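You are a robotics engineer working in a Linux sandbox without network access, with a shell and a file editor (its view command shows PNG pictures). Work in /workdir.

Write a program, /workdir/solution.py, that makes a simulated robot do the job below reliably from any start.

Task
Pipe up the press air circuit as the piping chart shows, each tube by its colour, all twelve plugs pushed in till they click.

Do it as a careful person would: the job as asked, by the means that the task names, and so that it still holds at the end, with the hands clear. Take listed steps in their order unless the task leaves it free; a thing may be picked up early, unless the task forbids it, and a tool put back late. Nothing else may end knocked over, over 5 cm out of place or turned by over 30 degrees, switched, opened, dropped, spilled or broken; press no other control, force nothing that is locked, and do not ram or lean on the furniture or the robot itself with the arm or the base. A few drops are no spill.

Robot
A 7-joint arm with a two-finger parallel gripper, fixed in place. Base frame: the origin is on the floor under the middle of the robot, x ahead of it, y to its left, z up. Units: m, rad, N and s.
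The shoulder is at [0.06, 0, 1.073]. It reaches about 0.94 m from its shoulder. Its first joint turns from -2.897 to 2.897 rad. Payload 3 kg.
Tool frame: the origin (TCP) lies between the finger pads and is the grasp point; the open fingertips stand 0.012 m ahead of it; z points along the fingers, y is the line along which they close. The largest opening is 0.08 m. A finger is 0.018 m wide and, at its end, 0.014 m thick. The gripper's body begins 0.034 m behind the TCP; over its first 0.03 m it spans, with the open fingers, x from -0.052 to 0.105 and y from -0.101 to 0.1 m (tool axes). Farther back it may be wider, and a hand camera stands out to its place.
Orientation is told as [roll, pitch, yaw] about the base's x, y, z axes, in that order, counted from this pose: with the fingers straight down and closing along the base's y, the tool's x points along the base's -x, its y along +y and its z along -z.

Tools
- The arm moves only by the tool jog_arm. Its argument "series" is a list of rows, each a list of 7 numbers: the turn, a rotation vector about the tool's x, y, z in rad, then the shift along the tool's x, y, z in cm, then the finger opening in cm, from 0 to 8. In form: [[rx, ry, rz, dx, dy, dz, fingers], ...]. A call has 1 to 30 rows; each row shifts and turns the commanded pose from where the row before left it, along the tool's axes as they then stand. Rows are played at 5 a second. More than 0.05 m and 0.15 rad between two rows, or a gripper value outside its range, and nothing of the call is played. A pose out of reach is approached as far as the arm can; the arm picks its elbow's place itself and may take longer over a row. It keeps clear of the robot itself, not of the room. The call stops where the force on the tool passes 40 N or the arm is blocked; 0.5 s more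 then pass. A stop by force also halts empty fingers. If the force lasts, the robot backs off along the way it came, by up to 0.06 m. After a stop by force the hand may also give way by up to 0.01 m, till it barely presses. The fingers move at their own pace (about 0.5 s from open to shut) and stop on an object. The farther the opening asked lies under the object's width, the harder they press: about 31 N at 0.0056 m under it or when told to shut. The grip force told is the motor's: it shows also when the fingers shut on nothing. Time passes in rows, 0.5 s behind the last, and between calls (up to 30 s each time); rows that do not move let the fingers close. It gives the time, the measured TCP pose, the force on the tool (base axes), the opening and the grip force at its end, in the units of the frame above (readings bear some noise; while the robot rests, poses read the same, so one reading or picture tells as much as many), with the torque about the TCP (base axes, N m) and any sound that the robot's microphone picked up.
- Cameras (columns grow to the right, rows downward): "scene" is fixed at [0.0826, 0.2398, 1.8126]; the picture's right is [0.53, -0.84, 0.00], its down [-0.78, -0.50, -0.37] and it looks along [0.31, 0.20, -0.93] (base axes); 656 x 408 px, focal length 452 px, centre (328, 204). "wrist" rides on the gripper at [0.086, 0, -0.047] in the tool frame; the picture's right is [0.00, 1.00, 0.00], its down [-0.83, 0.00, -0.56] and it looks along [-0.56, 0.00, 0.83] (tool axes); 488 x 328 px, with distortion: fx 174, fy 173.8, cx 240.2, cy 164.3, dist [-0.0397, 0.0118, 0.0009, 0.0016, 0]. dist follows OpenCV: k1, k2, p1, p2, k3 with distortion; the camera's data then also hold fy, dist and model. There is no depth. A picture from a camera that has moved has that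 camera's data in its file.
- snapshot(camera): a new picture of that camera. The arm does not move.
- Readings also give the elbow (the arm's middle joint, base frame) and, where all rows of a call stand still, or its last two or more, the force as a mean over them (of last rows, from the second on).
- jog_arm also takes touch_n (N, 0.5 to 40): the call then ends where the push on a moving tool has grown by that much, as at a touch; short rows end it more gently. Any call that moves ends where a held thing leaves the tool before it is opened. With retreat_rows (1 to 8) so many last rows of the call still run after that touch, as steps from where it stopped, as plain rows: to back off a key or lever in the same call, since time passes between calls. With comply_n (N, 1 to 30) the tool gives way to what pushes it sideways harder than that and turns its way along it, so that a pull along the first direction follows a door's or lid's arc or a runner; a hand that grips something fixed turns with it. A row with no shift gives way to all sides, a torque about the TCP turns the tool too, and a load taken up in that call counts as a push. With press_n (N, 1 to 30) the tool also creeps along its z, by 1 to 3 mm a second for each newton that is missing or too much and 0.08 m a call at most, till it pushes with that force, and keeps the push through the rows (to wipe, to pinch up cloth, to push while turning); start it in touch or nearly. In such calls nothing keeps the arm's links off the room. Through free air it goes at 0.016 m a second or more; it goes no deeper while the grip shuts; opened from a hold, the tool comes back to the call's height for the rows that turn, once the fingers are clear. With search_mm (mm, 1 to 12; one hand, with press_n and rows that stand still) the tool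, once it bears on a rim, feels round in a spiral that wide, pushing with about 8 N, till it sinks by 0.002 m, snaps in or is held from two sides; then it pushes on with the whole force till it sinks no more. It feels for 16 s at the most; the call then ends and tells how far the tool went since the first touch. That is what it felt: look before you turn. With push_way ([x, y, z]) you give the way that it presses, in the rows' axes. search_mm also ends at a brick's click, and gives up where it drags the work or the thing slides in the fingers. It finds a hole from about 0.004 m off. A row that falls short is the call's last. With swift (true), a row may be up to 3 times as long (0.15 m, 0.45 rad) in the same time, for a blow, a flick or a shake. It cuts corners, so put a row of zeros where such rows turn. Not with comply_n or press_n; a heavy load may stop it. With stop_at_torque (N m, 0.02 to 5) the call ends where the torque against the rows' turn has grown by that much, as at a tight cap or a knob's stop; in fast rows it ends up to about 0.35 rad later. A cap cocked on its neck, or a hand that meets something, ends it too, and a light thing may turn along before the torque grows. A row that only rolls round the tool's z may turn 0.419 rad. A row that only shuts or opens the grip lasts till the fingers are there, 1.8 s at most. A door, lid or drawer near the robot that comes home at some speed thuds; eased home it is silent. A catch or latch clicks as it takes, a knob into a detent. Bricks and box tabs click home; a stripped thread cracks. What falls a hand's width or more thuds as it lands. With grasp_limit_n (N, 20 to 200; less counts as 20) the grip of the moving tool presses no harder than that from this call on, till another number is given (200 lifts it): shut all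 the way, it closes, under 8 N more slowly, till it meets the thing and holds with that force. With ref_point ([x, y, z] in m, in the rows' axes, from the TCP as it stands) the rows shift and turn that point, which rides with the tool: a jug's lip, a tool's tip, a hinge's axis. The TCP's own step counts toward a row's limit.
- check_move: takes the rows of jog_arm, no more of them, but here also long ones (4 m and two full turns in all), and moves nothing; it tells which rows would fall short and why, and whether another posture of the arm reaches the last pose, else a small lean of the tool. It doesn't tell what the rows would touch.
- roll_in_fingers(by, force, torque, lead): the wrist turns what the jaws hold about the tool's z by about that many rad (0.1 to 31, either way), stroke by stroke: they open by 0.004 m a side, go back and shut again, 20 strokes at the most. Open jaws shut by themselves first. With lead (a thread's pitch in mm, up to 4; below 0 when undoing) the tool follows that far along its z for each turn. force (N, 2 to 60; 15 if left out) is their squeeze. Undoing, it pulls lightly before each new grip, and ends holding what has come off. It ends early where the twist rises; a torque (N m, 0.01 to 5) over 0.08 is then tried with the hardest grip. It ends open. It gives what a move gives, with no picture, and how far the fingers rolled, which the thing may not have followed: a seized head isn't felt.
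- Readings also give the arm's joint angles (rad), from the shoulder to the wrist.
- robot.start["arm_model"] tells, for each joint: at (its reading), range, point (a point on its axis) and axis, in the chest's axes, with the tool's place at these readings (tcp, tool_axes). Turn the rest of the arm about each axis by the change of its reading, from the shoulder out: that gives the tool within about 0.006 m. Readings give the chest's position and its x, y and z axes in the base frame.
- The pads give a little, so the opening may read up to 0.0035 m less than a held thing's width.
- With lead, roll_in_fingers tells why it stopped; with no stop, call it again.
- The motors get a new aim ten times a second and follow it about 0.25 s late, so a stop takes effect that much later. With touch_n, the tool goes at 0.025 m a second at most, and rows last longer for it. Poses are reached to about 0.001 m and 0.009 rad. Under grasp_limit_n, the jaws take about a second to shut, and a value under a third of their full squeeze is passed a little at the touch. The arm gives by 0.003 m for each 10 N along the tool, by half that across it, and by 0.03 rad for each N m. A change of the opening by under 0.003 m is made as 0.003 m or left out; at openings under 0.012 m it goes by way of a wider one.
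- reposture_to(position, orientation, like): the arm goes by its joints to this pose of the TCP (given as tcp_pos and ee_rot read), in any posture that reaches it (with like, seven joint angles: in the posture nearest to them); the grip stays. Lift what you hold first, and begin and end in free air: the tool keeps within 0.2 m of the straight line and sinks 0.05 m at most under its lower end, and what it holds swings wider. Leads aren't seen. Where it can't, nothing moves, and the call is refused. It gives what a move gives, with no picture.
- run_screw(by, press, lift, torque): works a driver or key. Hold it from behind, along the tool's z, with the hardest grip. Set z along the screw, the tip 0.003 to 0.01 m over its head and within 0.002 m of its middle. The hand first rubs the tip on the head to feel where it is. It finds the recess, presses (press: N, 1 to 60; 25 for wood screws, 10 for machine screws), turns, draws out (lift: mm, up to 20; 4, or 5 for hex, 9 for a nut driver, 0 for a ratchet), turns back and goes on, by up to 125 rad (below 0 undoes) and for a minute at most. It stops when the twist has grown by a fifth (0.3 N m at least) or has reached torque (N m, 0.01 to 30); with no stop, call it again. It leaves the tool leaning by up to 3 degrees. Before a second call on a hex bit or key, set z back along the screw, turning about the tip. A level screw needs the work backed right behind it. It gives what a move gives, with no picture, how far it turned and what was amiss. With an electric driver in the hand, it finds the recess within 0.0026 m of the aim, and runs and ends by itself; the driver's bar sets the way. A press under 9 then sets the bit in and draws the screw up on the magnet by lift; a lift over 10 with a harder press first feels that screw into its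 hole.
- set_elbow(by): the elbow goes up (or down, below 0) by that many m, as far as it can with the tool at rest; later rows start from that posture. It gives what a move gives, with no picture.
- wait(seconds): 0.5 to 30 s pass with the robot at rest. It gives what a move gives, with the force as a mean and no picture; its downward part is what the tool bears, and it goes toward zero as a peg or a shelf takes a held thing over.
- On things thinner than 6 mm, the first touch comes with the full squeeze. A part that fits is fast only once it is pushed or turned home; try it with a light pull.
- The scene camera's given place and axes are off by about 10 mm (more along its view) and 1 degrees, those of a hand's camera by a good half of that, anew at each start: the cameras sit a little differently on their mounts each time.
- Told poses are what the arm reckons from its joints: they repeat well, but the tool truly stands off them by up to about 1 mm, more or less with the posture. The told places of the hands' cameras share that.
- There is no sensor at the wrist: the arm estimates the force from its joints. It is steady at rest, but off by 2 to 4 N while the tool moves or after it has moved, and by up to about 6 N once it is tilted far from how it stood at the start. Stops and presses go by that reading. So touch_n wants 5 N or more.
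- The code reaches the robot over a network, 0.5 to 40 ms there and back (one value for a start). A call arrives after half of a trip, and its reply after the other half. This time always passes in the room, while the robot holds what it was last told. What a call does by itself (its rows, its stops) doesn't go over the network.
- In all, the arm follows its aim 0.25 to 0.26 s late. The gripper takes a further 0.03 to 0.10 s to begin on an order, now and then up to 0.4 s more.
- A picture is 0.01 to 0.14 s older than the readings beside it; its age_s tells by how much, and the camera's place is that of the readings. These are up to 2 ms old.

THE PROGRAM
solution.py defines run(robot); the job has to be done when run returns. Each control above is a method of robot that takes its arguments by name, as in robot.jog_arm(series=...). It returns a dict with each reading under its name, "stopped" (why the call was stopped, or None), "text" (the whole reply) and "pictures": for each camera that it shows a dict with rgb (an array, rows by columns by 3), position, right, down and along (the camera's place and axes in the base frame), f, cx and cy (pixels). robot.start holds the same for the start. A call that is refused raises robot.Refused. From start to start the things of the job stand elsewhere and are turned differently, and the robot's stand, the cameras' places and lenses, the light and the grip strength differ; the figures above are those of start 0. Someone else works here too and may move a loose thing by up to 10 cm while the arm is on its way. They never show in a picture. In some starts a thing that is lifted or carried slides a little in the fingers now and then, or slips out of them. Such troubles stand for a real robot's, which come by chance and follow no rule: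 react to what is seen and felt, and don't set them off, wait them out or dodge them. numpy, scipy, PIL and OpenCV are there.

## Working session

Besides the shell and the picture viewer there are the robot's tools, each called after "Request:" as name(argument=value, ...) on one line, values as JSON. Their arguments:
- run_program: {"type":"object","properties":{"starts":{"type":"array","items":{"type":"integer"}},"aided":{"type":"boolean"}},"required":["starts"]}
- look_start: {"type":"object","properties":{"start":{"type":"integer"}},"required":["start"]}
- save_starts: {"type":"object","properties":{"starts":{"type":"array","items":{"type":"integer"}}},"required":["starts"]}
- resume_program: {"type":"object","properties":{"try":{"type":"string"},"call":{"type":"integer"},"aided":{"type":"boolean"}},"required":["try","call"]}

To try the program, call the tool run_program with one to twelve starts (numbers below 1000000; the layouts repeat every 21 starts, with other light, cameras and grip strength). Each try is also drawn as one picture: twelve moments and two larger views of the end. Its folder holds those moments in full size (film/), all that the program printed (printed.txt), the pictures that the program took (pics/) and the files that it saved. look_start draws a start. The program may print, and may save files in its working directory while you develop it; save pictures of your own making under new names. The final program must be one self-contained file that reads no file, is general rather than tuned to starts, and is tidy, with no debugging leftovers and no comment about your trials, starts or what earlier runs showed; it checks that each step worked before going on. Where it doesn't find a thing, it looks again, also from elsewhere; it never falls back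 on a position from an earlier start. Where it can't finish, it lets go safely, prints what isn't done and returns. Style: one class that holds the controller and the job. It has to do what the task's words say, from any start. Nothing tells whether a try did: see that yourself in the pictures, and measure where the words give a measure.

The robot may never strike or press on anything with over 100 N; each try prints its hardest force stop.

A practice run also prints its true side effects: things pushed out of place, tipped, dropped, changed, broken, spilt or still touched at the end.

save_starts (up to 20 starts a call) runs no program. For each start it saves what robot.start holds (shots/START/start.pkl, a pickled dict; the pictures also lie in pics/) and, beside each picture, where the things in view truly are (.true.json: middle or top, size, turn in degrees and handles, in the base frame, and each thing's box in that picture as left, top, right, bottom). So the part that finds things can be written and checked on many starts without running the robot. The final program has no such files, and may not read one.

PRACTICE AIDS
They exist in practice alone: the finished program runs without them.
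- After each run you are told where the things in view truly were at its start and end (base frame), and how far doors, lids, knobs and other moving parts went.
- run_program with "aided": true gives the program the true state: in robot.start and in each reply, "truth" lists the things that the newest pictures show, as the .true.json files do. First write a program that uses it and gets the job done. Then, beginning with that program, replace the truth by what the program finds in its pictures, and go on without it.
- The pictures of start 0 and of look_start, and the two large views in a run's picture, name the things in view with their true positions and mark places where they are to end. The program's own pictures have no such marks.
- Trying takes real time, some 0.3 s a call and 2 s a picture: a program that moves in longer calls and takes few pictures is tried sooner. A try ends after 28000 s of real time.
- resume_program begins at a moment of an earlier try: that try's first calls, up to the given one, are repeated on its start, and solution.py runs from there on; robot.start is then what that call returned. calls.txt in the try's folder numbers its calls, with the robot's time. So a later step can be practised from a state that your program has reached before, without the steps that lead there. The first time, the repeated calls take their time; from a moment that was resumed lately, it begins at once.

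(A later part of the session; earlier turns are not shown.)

View /workdir/v/a.png

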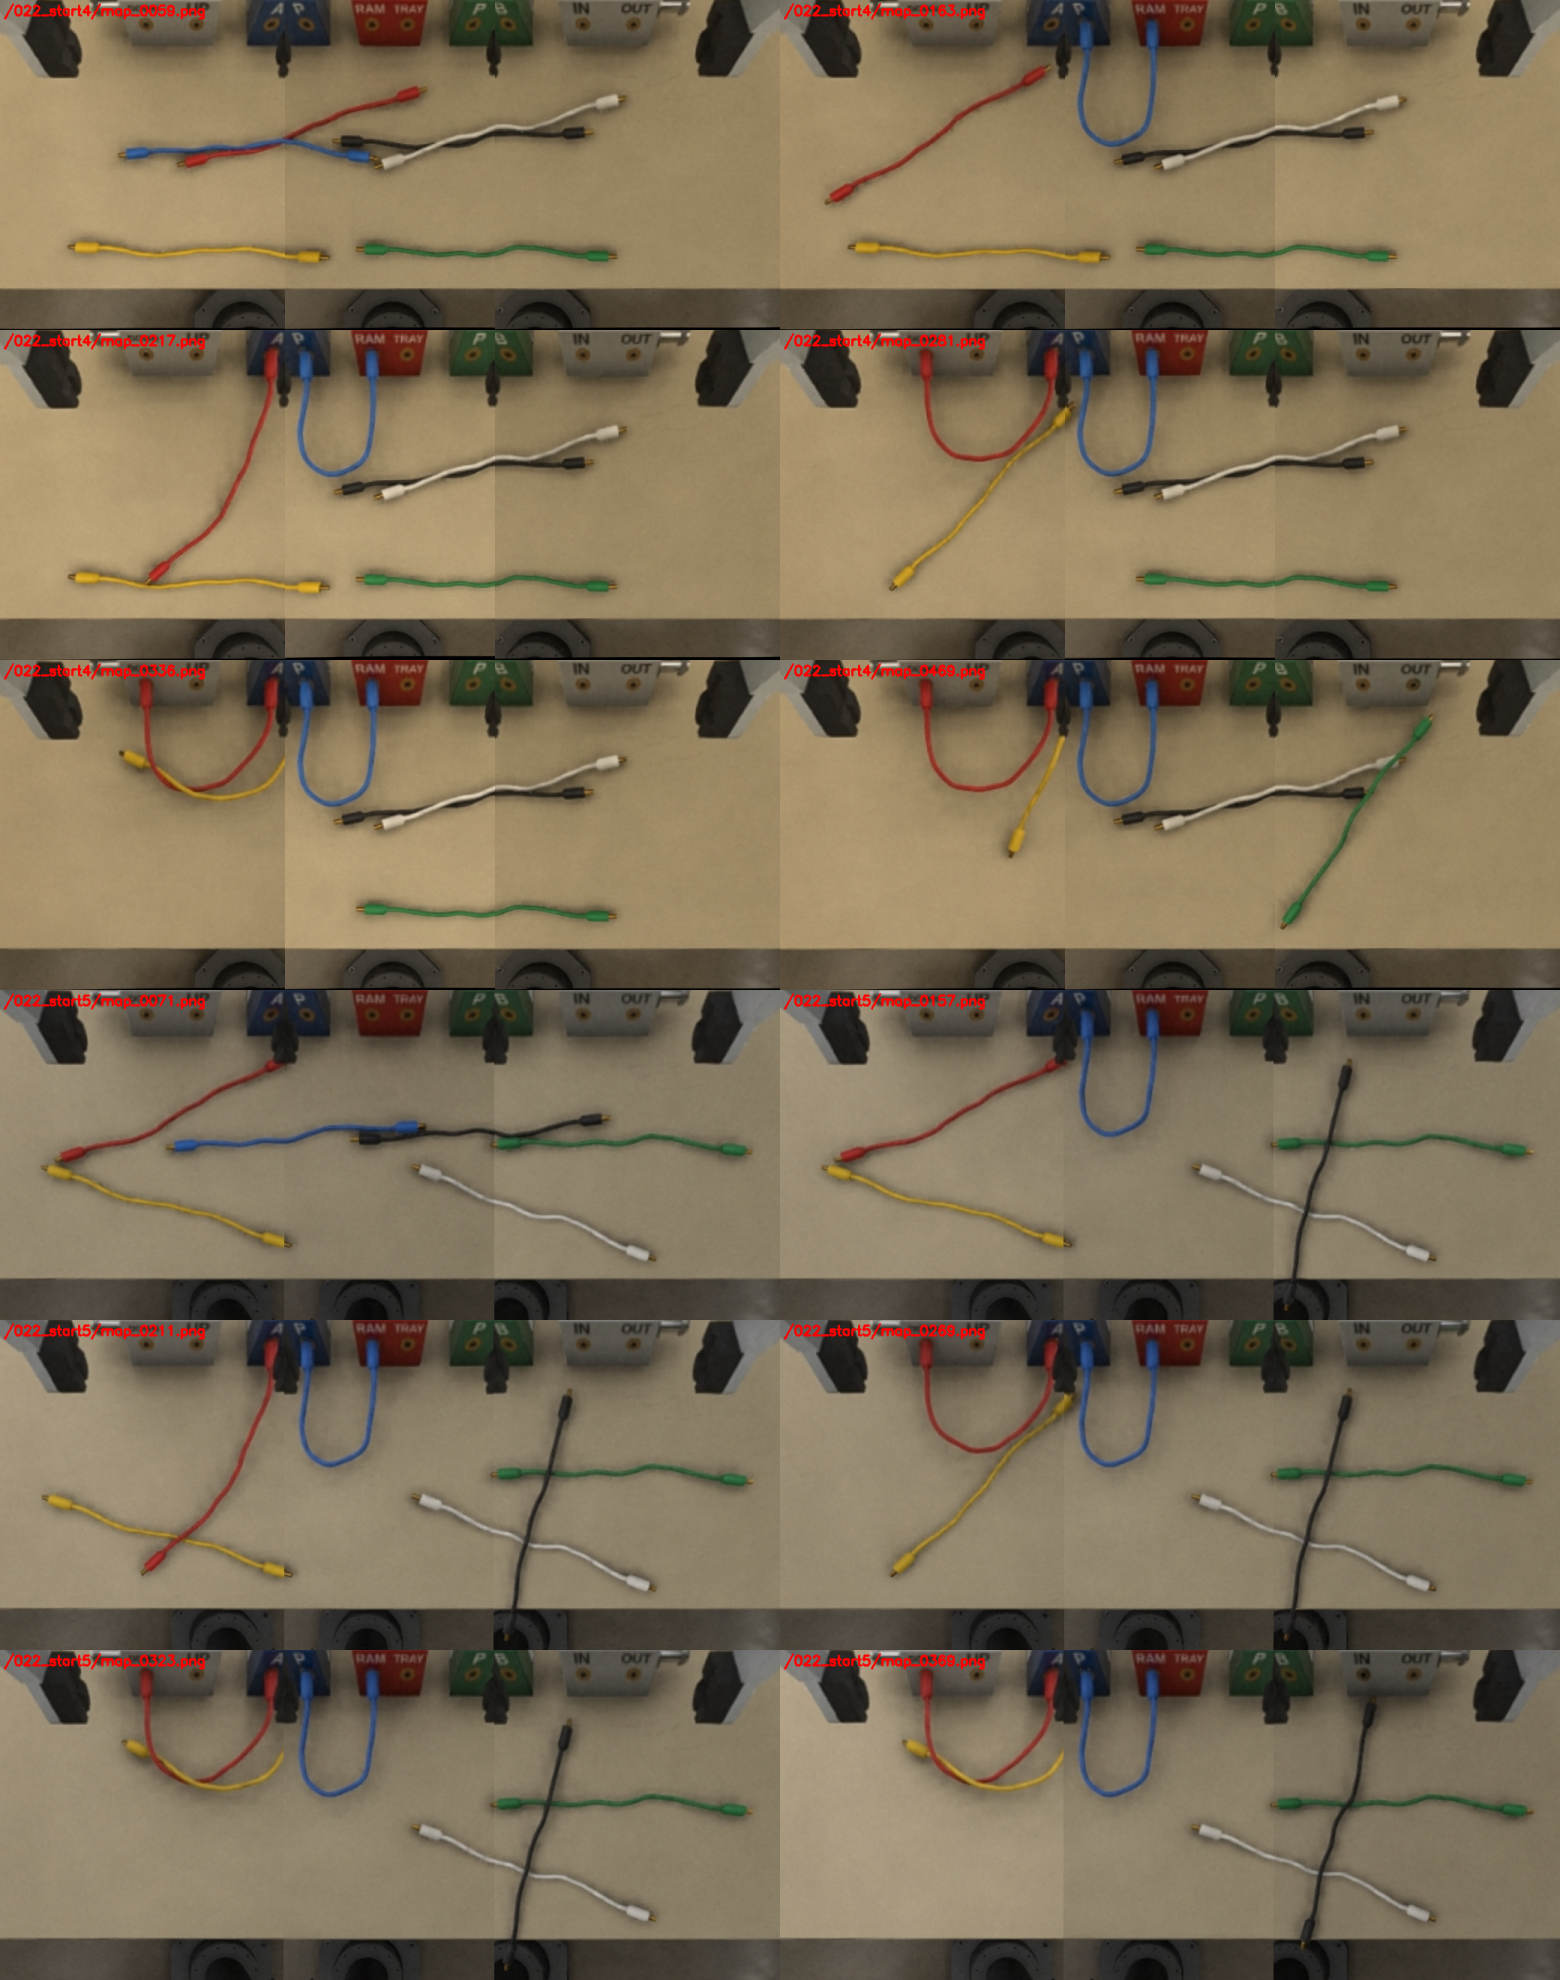

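```bash
cd /workdir && wc -l main.py && sed -n 1,420p main.py
```

```text
1166 main.py
"""Pipe up the press air circuit: six coloured tubes, twelve push-in plugs.

The work is planned in a bench frame: the origin lies on the table under the middle of the row of
ports, x points into the ports, y to the left along the row and z up. A pose of the hand is
[x, y, z, heading, tilt, roll]; at heading 0 and a positive tilt the fingers lean toward the ports.
"""
from types import SimpleNamespace

import cv2
import numpy as np
from scipy import ndimage
from scipy.optimize import least_squares
from scipy.spatial import cKDTree
from scipy.spatial.transform import Rotation

COLOURS = ("red", "yellow", "blue", "green", "black", "white")

# The chart leans back behind the row. It is measured to the right and up from the middle of its line of ports.
CHART_LEAN = np.radians(30)
CHART_Z = 0.152
CHART_BOXES = ((-0.113, -0.041), (-0.026, 0.026), (0.041, 0.113))
CHART_BOX_HEIGHT = 0.082
CHART_PORTS = np.array([-184, -149.5, -98, -77.5, -57, -12, 12, 57, 77.5, 98, 149.5, 184]) / 1000
CHART_INKS = np.array([[0.82, 0.26, 0.26], [1.03, 0.89, 0.32], [0.28, 0.52, 0.96],
                       [0.28, 0.62, 0.41], [0.22, 0.22, 0.23], [1.08, 1.1, 1.15]])

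# The row of blocks; ports are listed from left to right.
BENCH_HEIGHT = 0.74
PORT_NAMES = ("ram cylinder DOWN", "ram cylinder UP", "ram valve A", "ram valve B", "ram valve P",
              "manifold RAM", "manifold TRAY", "tray valve P", "tray valve A", "tray valve B",
              "tray cylinder IN", "tray cylinder OUT")
PORT_Y = np.array([0.320, 0.260, 0.171, 0.135, 0.099, 0.021, -0.021, -0.099, -0.135, -0.171, -0.260, -0.320])
PORT_Z = 0.036
BLOCKS = ((0, 1), (2, 3, 4), (5, 6), (7, 8, 9), (10, 11))
VALVE_Y = 0.135

# A plug, measured along its axis from the front of its sleeve.
PLUG_RADIUS = 0.007
SLEEVE_RINGS = ((0.0, PLUG_RADIUS), (-0.024, PLUG_RADIUS), (-0.029, 0.004))
STEM = 0.0122
GRIP_BACK = 0.0155
SEATED_GAP = 0.0028

# A tail is a tube with one plug in: its length from the back of that plug, and how far it straightens once laid.
TAIL_LENGTH = 0.29
TAIL_SPRING = 0.19

# The hand.
SHOULDER = np.array([0.06, 0.0, 1.073])
FINGERS_DOWN = np.diag([-1.0, 1.0, -1.0])
HAND_BOXES = (((-0.032, 0.032), (-0.102, 0.102), (-0.11, -0.034)),
              ((-0.052, -0.032), (-0.03, 0.03), (-0.11, -0.049)),
              ((0.068, 0.108), (-0.025, 0.025), (-0.075, -0.034)))
HAND_POINTS = np.array([[x, y, z] for bx, by, bz in HAND_BOXES
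                        for x in bx for y in np.linspace(*by, 5) for z in np.linspace(*bz, 4)])
FINGER_THICK = 0.014
STRETCH = 0.70
WRIST_TURN = np.radians([-110.0, 200.0])
WORK_TILT = 0.33
JAW = 0.022
TRAVEL_Z = 0.12
HANG_Z = 0.30
REST = np.array([-0.2, 0.0, 0.36, 0.0, 0.0, 0.0])

UP = np.array([0.0, 0.0, 1.0])


class Setback(Exception):
    """A step did not work; the table has to be looked at again."""


# ---------------------------------------------------------------- geometry

def direction(heading):
    return np.array([np.cos(heading), np.sin(heading), 0.0])


def sideways(heading):
    return direction(heading + np.pi / 2)


def turn_z(angle):
    return np.array([direction(angle), sideways(angle), UP]).T


def unwrap(angle, lowest):
    return (angle - lowest) % (2 * np.pi) + lowest


def hand_axes(pose):
    return Rotation.from_euler("ZXY", [pose[3], pose[5], -pose[4]]).as_matrix() @ FINGERS_DOWN


def hand_pose(point, heading, tilt, roll=0.0):
    return np.array([*point, heading, tilt, roll], float)


def shifted(pose, shift):
    return pose + np.r_[shift, 0.0, 0.0, 0.0]


def at_height(pose, z):
    return shifted(pose, (z - pose[2]) * UP)


def tip_depth(tilt):
    """How far the lowest edge of the fingertips lies under the TCP."""
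    return 0.012 * np.cos(tilt) + 0.009 * abs(np.sin(tilt))


def clears_blocks(pose):
    """Whether the hand's body stays off the blocks, their fittings and the chart behind them."""
    x, y, z = (pose[:3] + HAND_POINTS @ hand_axes(pose).T).T
    limit = np.where(z < 0.075, -0.005, np.where(z < 0.118, 0.012, 0.04 + 0.3 * z))
    return bool(np.all((x < limit) | (np.abs(y) > 0.40)))


def tail_point(port, slant, length=TAIL_LENGTH):
    """The place and heading, at some length, of a tube that curves out of a port to end at that slant to the left."""
    turn = slant * (length / TAIL_LENGTH) ** 0.6
    return np.array([-0.03, PORT_Y[port], 0.0]) + length * np.cos(0.3 * turn) * direction(np.pi - turn), np.pi - 1.5 * turn


def points_in_box(points, centre, heading, along, across):
    """How many of the points lie in a rectangle that is laid out along a heading."""
    rel = points - centre[:2]
    a, b = rel @ direction(heading)[:2], rel @ sideways(heading)[:2]
    return int(np.sum((a > along[0]) & (a < along[1]) & (np.abs(b) < across)))


# ---------------------------------------------------------------- pictures

def make_view(picture):
    u, _, vt = np.linalg.svd(np.array([picture["right"], picture["down"], picture["along"]], float).T)
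    lens = np.array([[picture["f"], 0, picture["cx"]], [0, picture.get("fy", picture["f"]), picture["cy"]], [0, 0, 1.0]])
    return SimpleNamespace(rgb=picture["rgb"].astype(np.float32), lens=lens,
                           dist=np.array(picture.get("dist", np.zeros(5)), float),
                           told_axes=u @ vt, told_place=np.array(picture["position"], float),
                           last_row=picture["rgb"].shape[0] - 1)


def place_view(view, origin, yaw, mount):
    """Express the camera in the bench frame, corrected by how it sits on its mount."""
    back = turn_z(-yaw)
    view.axes = back @ view.told_axes @ cv2.Rodrigues(np.array(mount[:3]))[0]
    view.place = back @ (view.told_place + view.told_axes @ mount[3:] - origin)
    return view


def project(view, points):
    q = (points - view.place) @ view.axes
    x, y = np.moveaxis(np.clip(q[..., :2] / np.maximum(q[..., 2:], 1e-4), -2.5, 2.5), -1, 0)
    k1, k2, p1, p2, k3 = view.dist
    r2 = x * x + y * y
    gain = 1 + r2 * (k1 + r2 * (k2 + r2 * k3))
    bent = np.stack([x * gain + 2 * p1 * x * y + p2 * (r2 + 2 * x * x),
                     y * gain + p1 * (r2 + 2 * y * y) + 2 * p2 * x * y], -1)
    return bent * np.diag(view.lens)[:2] + view.lens[:2, 2]


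def cast(view, pixels, axis, value):
    """Where the rays through the pixels meet the plane on which one coordinate has that value."""
    flat = cv2.undistortPoints(np.array(pixels, float).reshape(-1, 1, 2), view.lens, view.dist).reshape(-1, 2)
    rays = np.c_[flat, np.ones(len(flat))] @ view.axes.T
    return view.place + rays * ((value - view.place[axis]) / rays[:, axis])[:, None]


def sample(view, points):
    """The colours seen at a grid of points, and which of them show in the picture short of the fingers."""
    u, v = np.moveaxis(project(view, points).astype(np.float32), -1, 0)
    seen = (u >= 0) & (u <= view.rgb.shape[1] - 1) & (v >= 0) & (v <= view.last_row)
    return cv2.remap(view.rgb, u, v, cv2.INTER_LINEAR), seen


def level_grid(xs, ys, z, cell):
    x, y = np.meshgrid(np.arange(*xs, cell), np.arange(*ys, cell), indexing="ij")
    return np.stack([x, y, np.full_like(x, z)], -1)


def block_masks(rgb):
    """Pixels painted like the blue valve, the red manifold and the green valve."""
    r, g, b = np.moveaxis(rgb + 8, -1, 0)
    return (b > 1.25 * r) & (b > 1.1 * g), (r > 1.8 * g) & (r > 1.8 * b), (g > 1.15 * r) & (g > 1.12 * b)


def spot_row(view, shoulder):
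    """A rough place and heading of the row, from its three coloured blocks; None if they don't show."""
    cell = 0.005
    grid = level_grid((shoulder[0] - 1.1, shoulder[0] + 1.1), (shoulder[1] - 1.1, shoulder[1] + 1.1), 0.055, cell)
    blue, red, green = (cv2.blur(m.astype(np.float32), (9, 9)) for m in block_masks(sample(view, grid)[0]))
    cells = np.argwhere((red > 0.2) & (np.linalg.norm(grid[..., :2] - shoulder[:2], axis=2) < 0.92))
    best = (0.45, None)
    for heading in np.radians(np.arange(0, 360, 3)) if len(cells) else ():
        def share(paint, x, y):
            step = (x * direction(heading) + y * sideways(heading))[:2] / cell
            return ndimage.map_coordinates(paint, (cells + step).T, order=1)
        score = np.cbrt(share(red, 0, 0) * np.prod(
            [sum(share(paint, 0, side * VALVE_Y + dy) for dy in (-0.03, 0, 0.03)) / 3
             * (1 - share(paint, -0.09, side * VALVE_Y)) for paint, side in ((blue, 1), (green, -1))], 0))
        if score.max() > best[0]:
            best = (score.max(), (grid[tuple(cells[score.argmax()])] * [1, 1, 0] - 0.02 * direction(heading), heading))
    return best[1]


def find_rings(view, span):
    """The pixels at the middles of the brass port rings, sought on the plane of the blocks' faces."""
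    cell = 0.0005
    y, z = np.meshgrid(np.arange(-0.42, 0.42, cell), np.arange(PORT_Z - span, PORT_Z + span, cell))
    r, g, b = cv2.split(sample(view, np.stack([np.zeros_like(y), y, z], -1))[0])
    brass = np.clip((np.minimum(r, 1.4 * g) - 1.25 * b) / (r + 15), 0, 0.5)
    dx, dy = np.meshgrid(np.arange(-24, 25), np.arange(-24, 25))
    radius = np.hypot(dx, dy) * cell

    def band_mean(image, inner, outer):
        band = ((radius >= inner) & (radius <= outer)).astype(np.float32)
        return cv2.filter2D(image, -1, band / band.sum())

    score = (np.clip(band_mean(brass, 0.0045, 0.007) - band_mean(brass, 0.0095, 0.012), 0, 1)
             * np.clip(1 - band_mean(r, 0, 0.0022) / (band_mean(r, 0.0045, 0.007) + 1), 0, 1))
    rim = (radius > 0.0048) & (radius < 0.006)
    found = []
    for row, col in np.argwhere((score == ndimage.maximum_filter(score, 25)) & (score > 0.015)):
        middle = np.array([col, row], float)
        for _ in range(6):
            patch = cv2.getRectSubPix(r, radius.shape, tuple(middle))
            dark = np.clip(0.85 * np.median(patch[rim]) - patch, 0, None) * (radius < 0.005)
            middle += np.array([np.sum(dark * dx), np.sum(dark * dy)]) / (dark.sum() + 1e-6)
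        around = cv2.getRectSubPix(brass, radius.shape, tuple(middle))[rim]
        if np.hypot(*(middle - [col, row])) < 4 and np.percentile(around, 10) > 0.4 * np.median(around):
            found.append((score[row, col], 0.0, y[0, 0] + middle[0] * cell, z[0, 0] + middle[1] * cell))
    if len(found) < 3:
        return np.zeros((0, 2))
    found = np.array(found)
    return project(view, found[found[:, 0] > 0.35 * np.sort(found[:, 0])[-3], 1:])


def match_row(view):
    """The middle and heading of the row from the pattern of its rings; None if too few of them fit."""
    pixels = find_rings(view, 0.07)
    if len(pixels) < 8:
        return None
    rings = cast(view, pixels, 2, PORT_Z)[:, :2] @ [1, 1j]
    first, second = np.triu_indices(len(PORT_Y), 3)
    best = (7.0, None)
    for p in rings:
        for q in rings:
            for a, scale in zip(first, (p - q) / (PORT_Y[first] - PORT_Y[second])):
                if abs(abs(scale) - 1) < 0.08 and abs(np.angle(scale / 1j)) < 0.35:
                    middle = p - scale * PORT_Y[a]
                    miss = np.abs((middle + scale * PORT_Y)[:, None] - rings).min(1)
                    score = np.clip(1 - (miss / 0.008) ** 2, 0, 1).sum()
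                    if score > best[0]:
                        best = (score, (np.array([middle.real, middle.imag, 0.0]), np.angle(scale / 1j)))
    return best[1]


def chart_points(place, right, up):
    """Points of the chart; its place is [x, y, heading], and many places may be given at once."""
    x, y, heading = np.moveaxis(np.array(place, float)[..., None, :], -1, 0)
    flat = x + 1j * y + (up * np.sin(CHART_LEAN) - 1j * right) * np.exp(1j * heading)
    return np.stack([flat.real, flat.imag, np.broadcast_to(CHART_Z + up * np.cos(CHART_LEAN), flat.shape)], -1)


def read_chart(view):
    """The colour in which each port is drawn; None unless the chart shows clearly."""
    paints = cv2.GaussianBlur(np.dstack(block_masks(view.rgb)).astype(np.float32), (0, 0), 1.0)
    rises = np.linspace(0.008, CHART_BOX_HEIGHT - 0.004, 8)
    probes = np.array([(side + way * 0.002 * sign, up, box, sign) for box, sides in enumerate(CHART_BOXES)
                       for side, way in zip(sides, (1, -1)) for sign in (1, -1) for up in rises])

    def scores(places):
        u, v = np.moveaxis(project(view, chart_points(places, probes[:, 0], probes[:, 1])), -1, 0)
        seen = ndimage.map_coordinates(paints, [v, u, np.broadcast_to(probes[:, 2], u.shape)], order=1)
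        return 2 * np.mean(seen * probes[:, 3], -1)

    places = np.mgrid[0.12:0.33:0.01, -0.3:0.3:0.004, -0.4:0.41:0.1].reshape(3, -1).T
    place = places[scores(places).argmax()]
    for zoom in (1.0, 0.5, 0.25):
        places = place + zoom * np.mgrid[-5:6, -5:6, -5:6].reshape(3, -1).T * [0.003, 0.001, 0.025]
        place = places[scores(places).argmax()]
    right, up = np.meshgrid(np.linspace(-0.002, 0.002, 3), np.linspace(-0.002, 0.002, 3))
    lines = np.array([sample(view, chart_points([place], port + right.ravel(), up.ravel()))[0].mean((0, 1))
                      for port in CHART_PORTS])
    paper = np.median(sample(view, chart_points([place], np.linspace(-0.19, 0.19, 50), -0.125))[0][0], 0)
    tints = np.log((lines + 5) / (paper + 5))[:, None] - np.log(CHART_INKS)
    inks = np.linalg.norm(tints - 0.4 * tints.mean(-1, keepdims=True), axis=-1).argmin(1)
    if scores([place])[0] < 0.3 or np.any(np.bincount(inks, minlength=6) != 2):
        return None
    return tuple(COLOURS[ink] for ink in inks)


def find_edge(view):
    """How far before the blocks the table's top ends."""
    grid = level_grid((-0.42, -0.2), (-0.25, 0.25), 0.0, 0.001)
    rgb, seen = sample(view, grid)
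    rise = ndimage.gaussian_filter1d(rgb.sum(-1), 1.5, axis=0, order=1) * ndimage.binary_erosion(seen, iterations=6)
    return grid[np.median(rise, axis=1).argmax(), 0, 0]


def tube_masks(view, grid, edge):
    """For each colour, the cells of a level grid that show it, judged against the table round them."""
    rgb, seen = sample(view, grid)
    behind = view.place[0] + (grid[..., 0] - view.place[0]) * view.place[2] / (view.place[2] - grid[..., 2])
    seen &= behind < -0.002
    table = seen & (behind > edge + 0.003)
    step = max(1, round(0.004 / (grid[1, 0, 0] - grid[0, 0, 0])))
    if not table[::step, ::step].any():
        return {name: np.zeros_like(seen) for name in (*COLOURS, "brass")}
    coarse, bare = rgb[::step, ::step], table[::step, ::step]
    tint = np.log(coarse + 6) - np.log(coarse[..., 1:2] + 6)
    bare = bare & (np.linalg.norm(tint - np.median(tint[bare], 0), axis=-1) < 0.15)
    nearest = ndimage.distance_transform_edt(~ndimage.binary_erosion(bare, border_value=1),
                                             return_distances=False, return_indices=True)
    ground = ndimage.median_filter(coarse[tuple(nearest)], (13, 13, 1), mode="mirror")
    ground = cv2.resize(cv2.blur(ground, (3, 3)), rgb.shape[1::-1])
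    r, g, b = np.moveaxis(np.log((rgb + 6) / (ground + 6)), -1, 0)
    warm, cool, light = r - g, b - g, (r + g + b) / 3
    gold = (cool < -0.42) & (np.abs(warm) < 0.45)
    masks = {"red": (warm > 0.36) & (cool > -0.35), "blue": (cool - warm > 0.55) & (cool > 0.17),
             "green": (warm < -0.28) & (cool < 0.1), "yellow": gold & (g > -0.22) & (warm < 0.16)}
    masks["brass"] = gold & ~masks["yellow"]
    plain = table & ~np.any(list(masks.values()), 0)
    masks["black"] = plain & (light < -0.58)
    masks["white"] = plain & (cool - 0.5 * warm > 0.10) & (light > -0.02 + 0.5 * np.maximum(cool - warm - 0.35, 0))
    core = np.ones((round(0.75 * step),) * 2, bool)
    masks["white"] = ndimage.binary_opening(masks["white"], core)
    return {name: mask & seen for name, mask in masks.items()}


def drop_specks(mask, least):
    _, labels, stats, _ = cv2.connectedComponentsWithStats(mask.astype(np.uint8))
    return mask & (stats[:, cv2.CC_STAT_AREA] >= least)[labels]


def find_plugs(mask, brass, grid):
    """The sleeves in one colour's mask, best first, each as the place of its front and its heading."""
    cell = grid[1, 0, 0] - grid[0, 0, 0]
    soft, gold = (ndimage.gaussian_filter(m.astype(np.float32), 0.001 / cell) for m in (mask, brass))
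    thick = ndimage.gaussian_filter(soft, 0.004 / cell)
    headings = np.radians(np.arange(0, 360, 6))
    nudges = level_grid((-0.006, 0.0061), (-0.006, 0.0061), 0, 0.001)[..., :2].reshape(-1, 2) @ [1, 1j]
    plugs = []
    for peak in np.argwhere((thick == ndimage.maximum_filter(thick, round(0.025 / cell))) & (thick > 0.68)):
        middles = grid[tuple(peak)][:2] @ [1, 1j] + nudges

        def share(image, alongs, acrosses):
            spots = np.add.outer(np.array(alongs), 1j * np.array(acrosses)).ravel() / 1000
            at = middles[:, None, None] + np.exp(1j * headings)[:, None] * spots - grid[0, 0, :2] @ [1, 1j]
            return ndimage.map_coordinates(image, [at.real / cell, at.imag / cell], order=1).mean(-1)

        score = (share(soft, (-10, -5, 0, 5, 10), (-4.5, 0, 4.5)) - share(soft, (-10, -5, 0, 5, 10), (-10, 10))
                 - 0.4 * share(soft, (15, -20), (-5.5, 5.5)) - 0.3 * share(soft, (28, 32), (-3, 0, 3))
                 + 0.3 * share(soft, (-17, -22, -28), (0,)) + 0.2 * share(gold, (16, 20), (0,)))
        i, j = np.unravel_index(score.argmax(), score.shape)
        front = np.array([middles[i].real, middles[i].imag, PLUG_RADIUS]) + 0.012 * direction(headings[j])
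        if score.max() > 0.8 and all(np.linalg.norm(front - p.front) > 0.012 for p in plugs):
            plugs.append(SimpleNamespace(front=front, heading=headings[j], pitch=0.0, score=score.max()))
    return sorted(plugs, key=lambda p: -p.score)


def plug_axis(plug):
    return np.cos(plug.pitch) * direction(plug.heading) + np.sin(plug.pitch) * UP


def grip_point(plug):
    return plug.front - GRIP_BACK * plug_axis(plug)


def sharp_edges(view, grid, mask):
    """The points of a fine level grid, on or beside a mask, at which the picture has a sharp edge."""
    rgb = sample(view, grid)[0]
    even = np.clip(cv2.GaussianBlur(rgb, (0, 0), 1.0) * 170 / np.percentile(rgb[..., 1], 75), 0, 255)
    edges = cv2.Canny(even.astype(np.uint8), 50, 80, L2gradient=True) > 0
    return grid[edges & (ndimage.distance_transform_edt(~mask) < 12)]


def outline_gaps(plug, eye, points):
    """How many millimetres points of a level plane lie outside the sleeve's outline, as seen from the eye."""
    if not len(points):
        return np.zeros(0)
    axis, side = plug_axis(plug), sideways(plug.heading)
    angles = np.linspace(0, 2 * np.pi, 20, endpoint=False)[:, None]
    circle = np.cos(angles) * side + np.sin(angles) * np.cross(axis, side)
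    body = np.vstack([plug.front + along * axis + radius * circle for along, radius in SLEEVE_RINGS])
    flat = 1000 * (eye + (body - eye) * (eye[2] - points[0, 2]) / (eye[2] - body[:, 2:]))[:, :2]
    hull = flat[cv2.convexHull(np.float32(flat), returnPoints=False).ravel()] @ [1, 1j]
    sides = np.roll(hull, -1) - hull
    return (-(1000 * points[:, :2] @ [[1], [1j]] - hull) / (sides / np.abs(sides))).imag.max(1)


def outline_cover(plug, outlines):
    return sum(np.exp(-(outline_gaps(plug, *outline) / 0.6) ** 2).sum() for outline in outlines)


def fit_plug(plug, outlines):
    """Fit the sleeve to edge points, given with their camera's place for each view.

    The plug is taken to lie flat unless it fits clearly better with its front or its rear raised.
    """
    def posed(x):
        front, rear = x[3:] if len(x) > 3 else (0.0, 0.0)
        return SimpleNamespace(front=np.r_[x[:2], PLUG_RADIUS + front], heading=x[2],
                               pitch=np.arctan2(front - rear, -SLEEVE_RINGS[1][0]))

    def fit(*lifts):
        eye = outlines[0][0]
        x = np.r_[(plug.front + (eye - plug.front) * sum(lifts[:1]) / eye[2])[:2], plug.heading, lifts]
        for gate in (4.0, 2.0, 1.2):
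            near = [(eye, points[np.abs(outline_gaps(posed(x), eye, points)) < gate]) for eye, points in outlines]
            if min(len(points) for _, points in near) < 30:
                break
            x = least_squares(lambda x: np.concatenate([outline_gaps(posed(x), *outline) for outline in near]), x,
                              loss="cauchy", f_scale=gate / 4, x_scale=[1, 1, 50, 1, 1][:len(x)],
                              bounds=([-9, -9, -99, 0, 0][:len(x)], np.inf)).x
        fitted = posed(x)
        fitted.cover = outline_cover(fitted, outlines)
        return fitted

    flat = fit()
    raised = max((fit(*lifts) for lifts in ((0.0005, 0.002), (0.006, 0.006), (0.006, 0.001), (0.001, 0.006), (0.014, 0.014))),
```

```bash
cd /workdir && sed -n 420,800p main.py
```

```text
    raised = max((fit(*lifts) for lifts in ((0.0005, 0.002), (0.006, 0.006), (0.006, 0.001), (0.001, 0.006), (0.014, 0.014))),
                 key=lambda fitted: fitted.cover)
    return raised if raised.cover > 1.15 * flat.cover else flat


def port_gap(view, port, colour, edge):
    """How far a sleeve stands off its port, from where it narrows; infinite if no plug of that colour is in."""
    cell = 0.0005
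    grid = level_grid((-0.11, 0.0), PORT_Y[port] + np.array([-0.05, 0.05]), PORT_Z, cell)
    root = (np.abs(grid[..., 0] + 0.034) < 0.008) & (np.abs(grid[..., 1] - PORT_Y[port]) < 0.002)
    if tube_masks(view, grid, edge)[colour][root].mean() < 0.3:
        return np.inf
    strip = level_grid((-0.048, -0.021), PORT_Y[port] + np.array([-0.012, 0.0121]), PORT_Z, cell)
    tones = np.log(sample(view, strip)[0] + 6)
    sleeve = np.median(tones[-4:, 14:-14], (0, 1))
    beside = np.median(tones[:, np.r_[-6:6]], 1)[:, None]
    widths = cell * np.sum(np.linalg.norm(tones - sleeve, axis=-1) < np.linalg.norm(tones - beside, axis=-1), 1)
    return cell * np.sum(widths > 1.4 * PLUG_RADIUS) - 0.007


# ---------------------------------------------------------------- controller and job

class PressPiping:
    """Drives the arm and does the job."""

    def __init__(self, robot):
        self.robot = robot
        self.reading = robot.start
        self.origin, self.yaw = BENCH_HEIGHT * UP, 0.0
        self.mount = np.zeros(6)
        self.opening = 0.08
        self.aim = self.pose()
        self.clicked = False
        self.edge = -0.32
        self.piping = None
        self.seated = []
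        self.unclicked = set()
        self.relaid = []
        self.tubes = {}
        self.failed_spots = []
        self.hole_offsets = []

    # -- the arm

    def shoulder(self):
        return turn_z(-self.yaw) @ (SHOULDER - self.origin)

    def bearing(self, point):
        rel = point[:2] - self.shoulder()[:2]
        return np.arctan2(rel[1], rel[0])

    def pose(self):
        """The measured pose; the last joint tells which whole turn its heading is in."""
        back = turn_z(-self.yaw)
        point = back @ (np.array(self.reading["tcp_pos"]) - self.origin)
        heading, roll, lean = Rotation.from_matrix(
            back @ Rotation.from_euler("xyz", self.reading["ee_rot"]).as_matrix()).as_euler("ZXY")
        return hand_pose(point, unwrap(heading, self.bearing(point) - self.reading["joint angles"][6] - np.pi), -lean, roll)

    def wrist_heading(self, point, heading):
        return unwrap(heading, self.bearing(point) + WRIST_TURN.mean() - np.pi)

    def within_wrist(self, point, heading):
        return np.clip(heading, *(self.bearing(point) + WRIST_TURN + [0.03, -0.03]))

    def stretch(self, pose):
        """How far the wrist is from the shoulder."""
        fingers = hand_axes(pose)[:, 2]
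        wrist = pose[:3] - 0.207 * fingers - self.shoulder()
        return np.hypot(wrist @ fingers, np.linalg.norm(np.cross(wrist, fingers)) - 0.088)

    def reaches(self, pose):
        return 0.25 < self.stretch(pose) < STRETCH and WRIST_TURN[0] < pose[3] - self.bearing(pose) < WRIST_TURN[1]

    def within_reach(self, pose):
        return shifted(pose, min(0.0, STRETCH - self.stretch(pose)) * direction(self.bearing(pose)))

    def play(self, poses, step=0.045, **options):
        """Lead the commanded pose through the poses; returns why the arm stopped, if it did."""
        rows = []
        for goal in poses:
            start, change = self.aim, goal - self.aim
            count = max(1, int(np.ceil(max(np.linalg.norm(change[:3]) / step, np.linalg.norm(change[3:]) / 0.125))))
            for i in range(1, count + 1):
                axes, following = hand_axes(self.aim), start + change * i / count
                turn = Rotation.from_matrix(axes.T @ hand_axes(following)).as_rotvec()
                rows.append(np.r_[turn, 100 * axes.T @ (following - self.aim)[:3], 100 * self.opening].tolist())
                self.aim = following
        for i in range(0, len(rows), 30):
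            self.reading = self.robot.jog_arm(series=rows[i:i + 30], **options)
            self.clicked |= any(word in str(self.reading.get("heard")) for word in ("snap", "click"))
            if self.reading["stopped"] or "out of reach" in self.reading["text"]:
                self.aim = self.pose()
                return self.reading["stopped"] or "the arm came to the end of its reach"
        return None

    def move(self, *poses, step=0.045):
        """Go through free air and make sure of having arrived."""
        self.aim = self.pose()
        stopped = self.play([*map(self.within_reach, poses[:-1]), poses[-1]], step)
        miss = self.pose() - poses[-1]
        if stopped or np.linalg.norm(miss[:3]) > 0.008 or np.abs(miss[3:]).max() > 0.06:
            raise Setback(stopped or "the arm did not get there")

    def travel(self, goal):
        """Go up, across above everything on the table, round the robot's own column, and down."""
        start = self.pose()
        start, end = at_height(start, max(start[2], TRAVEL_Z)), at_height(goal, max(goal[2], TRAVEL_Z))
        middle = (start + end) / 2
        reach = [np.linalg.norm((p[:3] - self.shoulder())[:2]) for p in (start, middle, end)]
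        outward = min(0.38, (reach[0] + reach[2]) / 2) - reach[1]
        detour = [shifted(middle, outward * direction(self.bearing(middle)))] if outward > 0.02 else []
        self.move(start, *detour, end, goal, goal)

    def mind_posture(self):
        """The elbow drifts round as the wrist turns, till joints run out; set it straight high over the table."""
        if abs(self.reading["joint angles"][2]) > 0.8:
            self.aim = self.pose()
            self.play([self.within_reach(at_height(self.aim, 0.25)), REST])
            self.reading = self.robot.reposture_to(position=self.reading["tcp_pos"], orientation=self.reading["ee_rot"],
                                                   like=[self.yaw, -0.2, 0.0, 2.3, 0.0, 1.1, 0.0])

    def push_felt(self):
        return -np.dot(self.reading["wrist_force"], direction(self.yaw))

    def set_fingers(self, opening):
        self.opening = opening
        self.play([self.aim] * 3)
        return self.reading["gripper_width"]

    def lower(self, goal):
        """Go down ever more slowly to the goal or to the first touch; returns the pose reached."""
        self.aim = self.pose()
        gap = self.aim[2] - goal[2]
        rows = [at_height(goal, goal[2] + height) for height in np.r_[np.arange(gap, 0.003, -0.0025), 0.002, 0.001, 0.0]]
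        if self.play(rows, touch_n=7) and self.pose()[2] > goal[2] + 0.003:
            self.play([goal], step=0.001, touch_n=7)
        return self.pose()

    def look(self):
        view = place_view(make_view(self.robot.snapshot(camera="wrist")["pictures"]["wrist"]),
                          self.origin, self.yaw, self.mount)
        pose = self.pose()
        view.last_row = project(view, pose[:3] + hand_axes(pose) @ [0.009, 0.0, 0.012])[1] - 4
        return view

    def look_from(self, pose):
        self.travel(self.within_reach(pose))
        return self.look()

    # -- finding the row of ports

    def set_frame(self, point, heading):
        self.origin = self.origin + turn_z(self.yaw) @ point
        self.yaw = unwrap(self.yaw + heading, -np.pi)

    def rough_rows(self):
        """Guesses at the row, from the start's pictures and then from a look round."""
        def guess(picture):
            return spot_row(place_view(make_view(picture), self.origin, self.yaw, np.zeros(6)), self.shoulder())

        for camera in ("scene", "wrist"):
            yield guess(self.robot.start["pictures"][camera])
        for bearing in np.radians([45, 0, -45, -90, -45, 0, 45, 90]):
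            heading = unwrap(bearing - self.yaw, -np.pi)
            self.travel(at_height(hand_pose(self.shoulder() + 0.38 * direction(heading), heading, 0.15), 0.36))
            for camera in ("wrist", "scene"):
                yield guess(self.robot.snapshot(camera=camera)["pictures"][camera])

    def find_row(self):
        for rough in self.rough_rows():
            if rough is None:
                continue
            self.set_frame(*rough)
            for y in (0.0, 0.06):
                match = match_row(self.look_from(hand_pose([-0.18, y, 0.22], 0.0, 0.3)))
                if match:
                    self.set_frame(*match)
                    if self.calibrate():
                        return True
                    break
        return False

    def calibrate(self):
        """Look at the rings from many sides; solve for the row's place and the camera's mount together."""
        stations = ((-0.06, 0.26, 0.10, 0.0, 0.35, 0.0), (-0.08, 0.12, 0.12, 0.7, 0.1, 0.0),
                    (-0.06, 0.10, 0.13, -0.6, 0.55, 0.0), (-0.07, 0.0, 0.13, 0.0, 0.3, 0.4),
                    (-0.06, 0.0, 0.10, 0.0, 0.0, 0.0), (-0.06, 0.0, 0.13, 0.0, 0.6, 0.0),
                    (-0.07, 0.0, 0.13, 0.0, 0.3, -0.4), (-0.06, -0.10, 0.13, 0.6, 0.55, 0.0),
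                    (-0.08, -0.12, 0.12, -0.7, 0.1, 0.0), (-0.06, -0.26, 0.10, 0.0, 0.35, 0.0))
        views = [self.look()] + [self.look_from(np.array(station)) for station in stations]
        ports = np.c_[np.zeros(12), PORT_Y, np.full(12, PORT_Z)]
        x = np.r_[self.origin, self.yaw, self.mount]
        for gate in (0.025, 0.006):
            sightings = []
            for view in views:
                pixels = find_rings(place_view(view, x[:3], x[3], x[4:]), gate + 0.015)
                if len(pixels):
                    miss = np.linalg.norm(cast(view, pixels, 0, 0.0)[:, None] - ports, axis=2)
                    sightings.append((view, ports[miss.argmin(1)][miss.min(1) < gate], pixels[miss.min(1) < gate]))
            if sum(len(pixels) for _, _, pixels in sightings) < 30:
                return False
            fit = least_squares(lambda x: np.concatenate(
                [(project(place_view(view, x[:3], x[3], x[4:]), points) - pixels).ravel()
                 for view, points, pixels in sightings]), x, loss="soft_l1", f_scale=0.5, x_scale=0.001)
            x = fit.x
        if np.median(np.abs(fit.fun)) > 0.6:
            return False
        self.origin, self.yaw, self.mount = x[:3], x[3], x[4:]
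        return True

    def study_chart(self):
        self.opening = 0.08
        for x, y, z in ((-0.02, 0.0, 0.27), (-0.02, 0.08, 0.26), (-0.02, -0.08, 0.26), (-0.06, 0.0, 0.29)):
            self.piping = read_chart(self.look_from(hand_pose([x, y, z], 0.0, 0.9)))
            if self.piping:
                return True
        return False

    # -- finding the tubes

    def ports_of(self, colour):
        """The right-hand port comes first: from there the wrist has room to turn the other plug round."""
        return [port for port in reversed(range(12)) if self.piping[port] == colour]

    def open_ports(self, colour):
        return [port for port in self.ports_of(colour) if port not in self.seated]

    def tail_ports(self):
        return [port for port in self.seated if self.open_ports(self.piping[port])]

    def survey(self):
        """Map the table from above: where each tube lies or hangs, and its loose plugs."""
        self.opening = 0.08
        stations = (-0.28, 0.0, 0.28) if self.pose()[1] < 0 else (0.28, 0.0, -0.28)
        views = [self.look_from(hand_pose([-0.16, y, 0.22], 0.0, -0.32)) for y in stations]
        self.edge = find_edge(views[1])
        self.map_tubes(views)

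    def tubes_with(self, loose_ends):
        return [colour for colour in COLOURS if len(self.open_ports(colour)) == loose_ends]

    def tube_height(self, colour, points):
        """About how high a tube runs at these points: it sinks from its ports toward the table."""
        held = [port for port in self.ports_of(colour) if port in self.seated]
        if len(held) == 1:
            return np.interp(np.hypot(points[:, 0], points[:, 1] - PORT_Y[held[0]]), (0.05, 0.2), (PORT_Z, 0.005))
        return np.full(len(points), 0.03 if held else 0.005)

    def map_tubes(self, views):
        grid = level_grid((-0.38, 0.0), (-0.58, 0.58), 0.005, 0.001)
        eyes = np.array([view.place for view in views])

        def nearest_view(points):
            return np.abs(points[..., 1:2] - eyes[:, 1]).argmin(-1)

        layers = [tube_masks(view, grid, self.edge) for view in views]
        mosaic = {name: np.choose(nearest_view(grid), [layer[name] for layer in layers]) for name in layers[0]}
        overhead = ndimage.binary_dilation(
            np.any([mosaic[colour] & (colour not in self.tubes_with(2)) for colour in COLOURS], 0), iterations=4)
        for colour in COLOURS:
            points = [level_grid((-0.06, 0.0), PORT_Y[port] + np.array([-0.003, 0.003]), PORT_Z, 0.001).reshape(-1, 3)
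                      for port in self.ports_of(colour) if port in self.seated]
            for index, (eye, layer) in enumerate(zip(eyes, layers)):
                flat = true = grid[drop_specks(layer[colour], 80)]
                for _ in range(2):
                    true = eye + (flat - eye) * ((eye[2] - self.tube_height(colour, true)) / (eye[2] - flat[:, 2]))[:, None]
                points.append(true[nearest_view(true) == index])
            points, loose_ends = np.vstack(points), len(self.open_ports(colour))
            points = points[points[:, 0] > (-1.0 if loose_ends else -0.2)]
            mask = drop_specks(mosaic[colour], 80)
            pieces = np.bincount(ndimage.label(mask | overhead, np.ones((3, 3)))[0][mask])
            clear_of_ports = grid[..., 0] < (-1.0, -0.07, 0.0)[loose_ends]
            plugs = find_plugs(mask & clear_of_ports, mosaic["brass"], grid)[:loose_ends]
            stem = level_grid((0.0, STEM), (-0.002, 0.0021), 0.0, 0.001).reshape(-1, 3)
            body = np.vstack([points] + [plug.front + stem @ turn_z(plug.heading).T for plug in plugs])
            self.tubes[colour] = SimpleNamespace(
                points=points, lying=body[body[:, 2] < 0.013, :2], hanging=body[body[:, 2] >= 0.013, :2],
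                pieces=int(np.sum(pieces > 150)), plugs=plugs)

    def others(self, colour, kind):
        return np.vstack([getattr(tube, kind) for name, tube in self.tubes.items() if name != colour])

    def room_from(self, colour):
        """A function that gives, for points, how far the other tubes are from each, up to 0.06 m."""
        tree = cKDTree(np.vstack([self.others(colour, "lying"), self.others(colour, "hanging"), [[9.0, 9.0]]]))
        return lambda points: np.minimum(tree.query(np.atleast_2d(points)[:, :2])[0], 0.06)

    def failures_at(self, point):
        return sum(np.linalg.norm(point[:2] - spot[:2]) < 0.015 for spot in self.failed_spots)

    def grasp_cost(self, colour, point, pose):
        """How awkward it is to put the open fingers down astride a point; None if it can't be done."""
        if not (self.reaches(pose) and clears_blocks(pose)):
            return None
        lying, hanging, heading = self.others(colour, "lying"), self.others(colour, "hanging"), pose[3]
        if (points_in_box(lying, point, heading, (-0.011, 0.011), JAW / 2 + FINGER_THICK) > 8
                or points_in_box(hanging, point, heading, (-0.022, 0.008), JAW / 2 + FINGER_THICK + 0.008) > 8):
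            return None
        return (0.7 * (points_in_box(lying, point, heading, (-0.016, 0.016), JAW / 2 + FINGER_THICK + 0.005) > 8)
                + 1.5 * (points_in_box(hanging, point, heading, (-0.12, -0.07), 0.025) > 8)
                + 0.5 * (points_in_box(hanging, point, heading, (-0.05, 0.03), 0.1) > 8)
                + 2.0 * self.failures_at(point))

    def plug_grasp(self, colour, plug):
        """The pose that takes a plug from behind, as low as the table allows.

        At the end of the wrist's range the hand may stand a little askew: the fingers turn the plug as they shut.
        """
        point, tilt = grip_point(plug), min(WORK_TILT + plug.pitch, WORK_TILT + 0.03)
        second = len(self.open_ports(colour)) == 1
        heading = unwrap(plug.heading, -0.6) if second else self.wrist_heading(point, plug.heading)
        pose = hand_pose(point, np.clip(self.within_wrist(point, heading), heading - 0.25, heading + 0.25), tilt)
        depth = max(0.004, (tip_depth(tilt) + 0.0006 - point[2]) / np.cos(tilt))
        return shifted(pose, -depth * hand_axes(pose)[:, 2])

    # -- choosing what to do next

    def tail_slants(self, colour, port):
        """Slants at which a tube may run out of a port, each with how ill its far plug would lie there; best first."""
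        room, choices = self.room_from(colour), []
        for slant in np.radians(np.arange(12, 58, 3)):
            front, heading = tail_point(port, slant)
            if self.reaches(hand_pose(front, heading, WORK_TILT)):
                free = room(front - np.outer([0.005, 0.015, 0.03], direction(heading))).min()
                choices.append((40 * max(0.045 - free, 0.0) + 0.5 * abs(slant - 0.5), slant))
        return sorted(choices) or [(2.0, 0.5)]

    def starting_cost(self, colour):
        """How ill it suits to begin with a tube: better one that lies on top, near the blocks, with room for its tail."""
        tube, (right, left) = self.tubes[colour], self.ports_of(colour)
        encloses = any(left < self.ports_of(other)[0] < right for other in self.tubes_with(2))
        crowded = self.tail_slants(colour, right)[0][0]
        return 2.0 * min(tube.pieces - 1, 2) + 1.5 * crowded + 0.5 * encloses - 8 * tube.lying[:, 0].min()

    def take(self, *colours):
        """Connect the handiest loose plug of these colours; False if none can be taken."""
        choices = []
        for colour in colours:
            for plug in self.tubes[colour].plugs:
                grasp = self.plug_grasp(colour, plug)
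                cost = self.grasp_cost(colour, grip_point(plug), grasp)
                if cost is not None and self.failures_at(grip_point(plug)) < 2:
                    if len(self.open_ports(colour)) == 2:
                        cost += self.starting_cost(colour) + 0.1 * abs(grasp[3])
                    choices.append((cost + 3 * abs(np.sin(grasp[3] - plug.heading)), colour, plug))
        if choices:
            self.connect(*min(choices, key=lambda choice: choice[0])[1:])
        return bool(choices)

    def hemmed_in(self, colour):
        """Whether a loose tube lies so near the blocks that the hand gets at neither plug."""
        tube = self.tubes[colour]
        if len(self.open_ports(colour)) < 2 or not len(tube.lying) or tube.lying[:, 0].min() < -0.16:
            return False
        grasps = [self.plug_grasp(colour, plug) for plug in tube.plugs]
        return not any(clears_blocks(pose) and self.reaches(pose) for pose in grasps)

    def tube_spots(self, colour):
        """Points along the middle of a tube, about 0.01 m apart, each with the tube's heading there."""
        points = self.tubes[colour].points
        spots = []
        for point in points[::7]:
            near = points[np.linalg.norm((points - point)[:, :2], axis=1) < 0.013]
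            middle = near.mean(0)
            if len(near) > 80 and all(np.linalg.norm(middle - spot) > 0.01 for spot, _ in spots):
                (narrow, long), axes = np.linalg.eigh(np.cov(near[:, :2].T))
                if long > 6 * narrow:
                    spots.append((middle, np.arctan2(axes[1, 1], axes[0, 1])))
        return spots

    def step(self):
        """Do the most useful next thing; False if there is none.

        Half-connected tubes come first, the one that was laid last before those under it.
        """
        loose = sorted(self.tubes_with(2), key=lambda colour: self.tubes[colour].pieces)
        tails = [self.piping[port] for port in reversed(self.tail_ports())]
        return (any(self.take(colour) or self.shift(colour, 2) for colour in tails[:1])
                or any(self.rake(colour) for colour in loose if self.hemmed_in(colour))
                or self.take(*loose)
```

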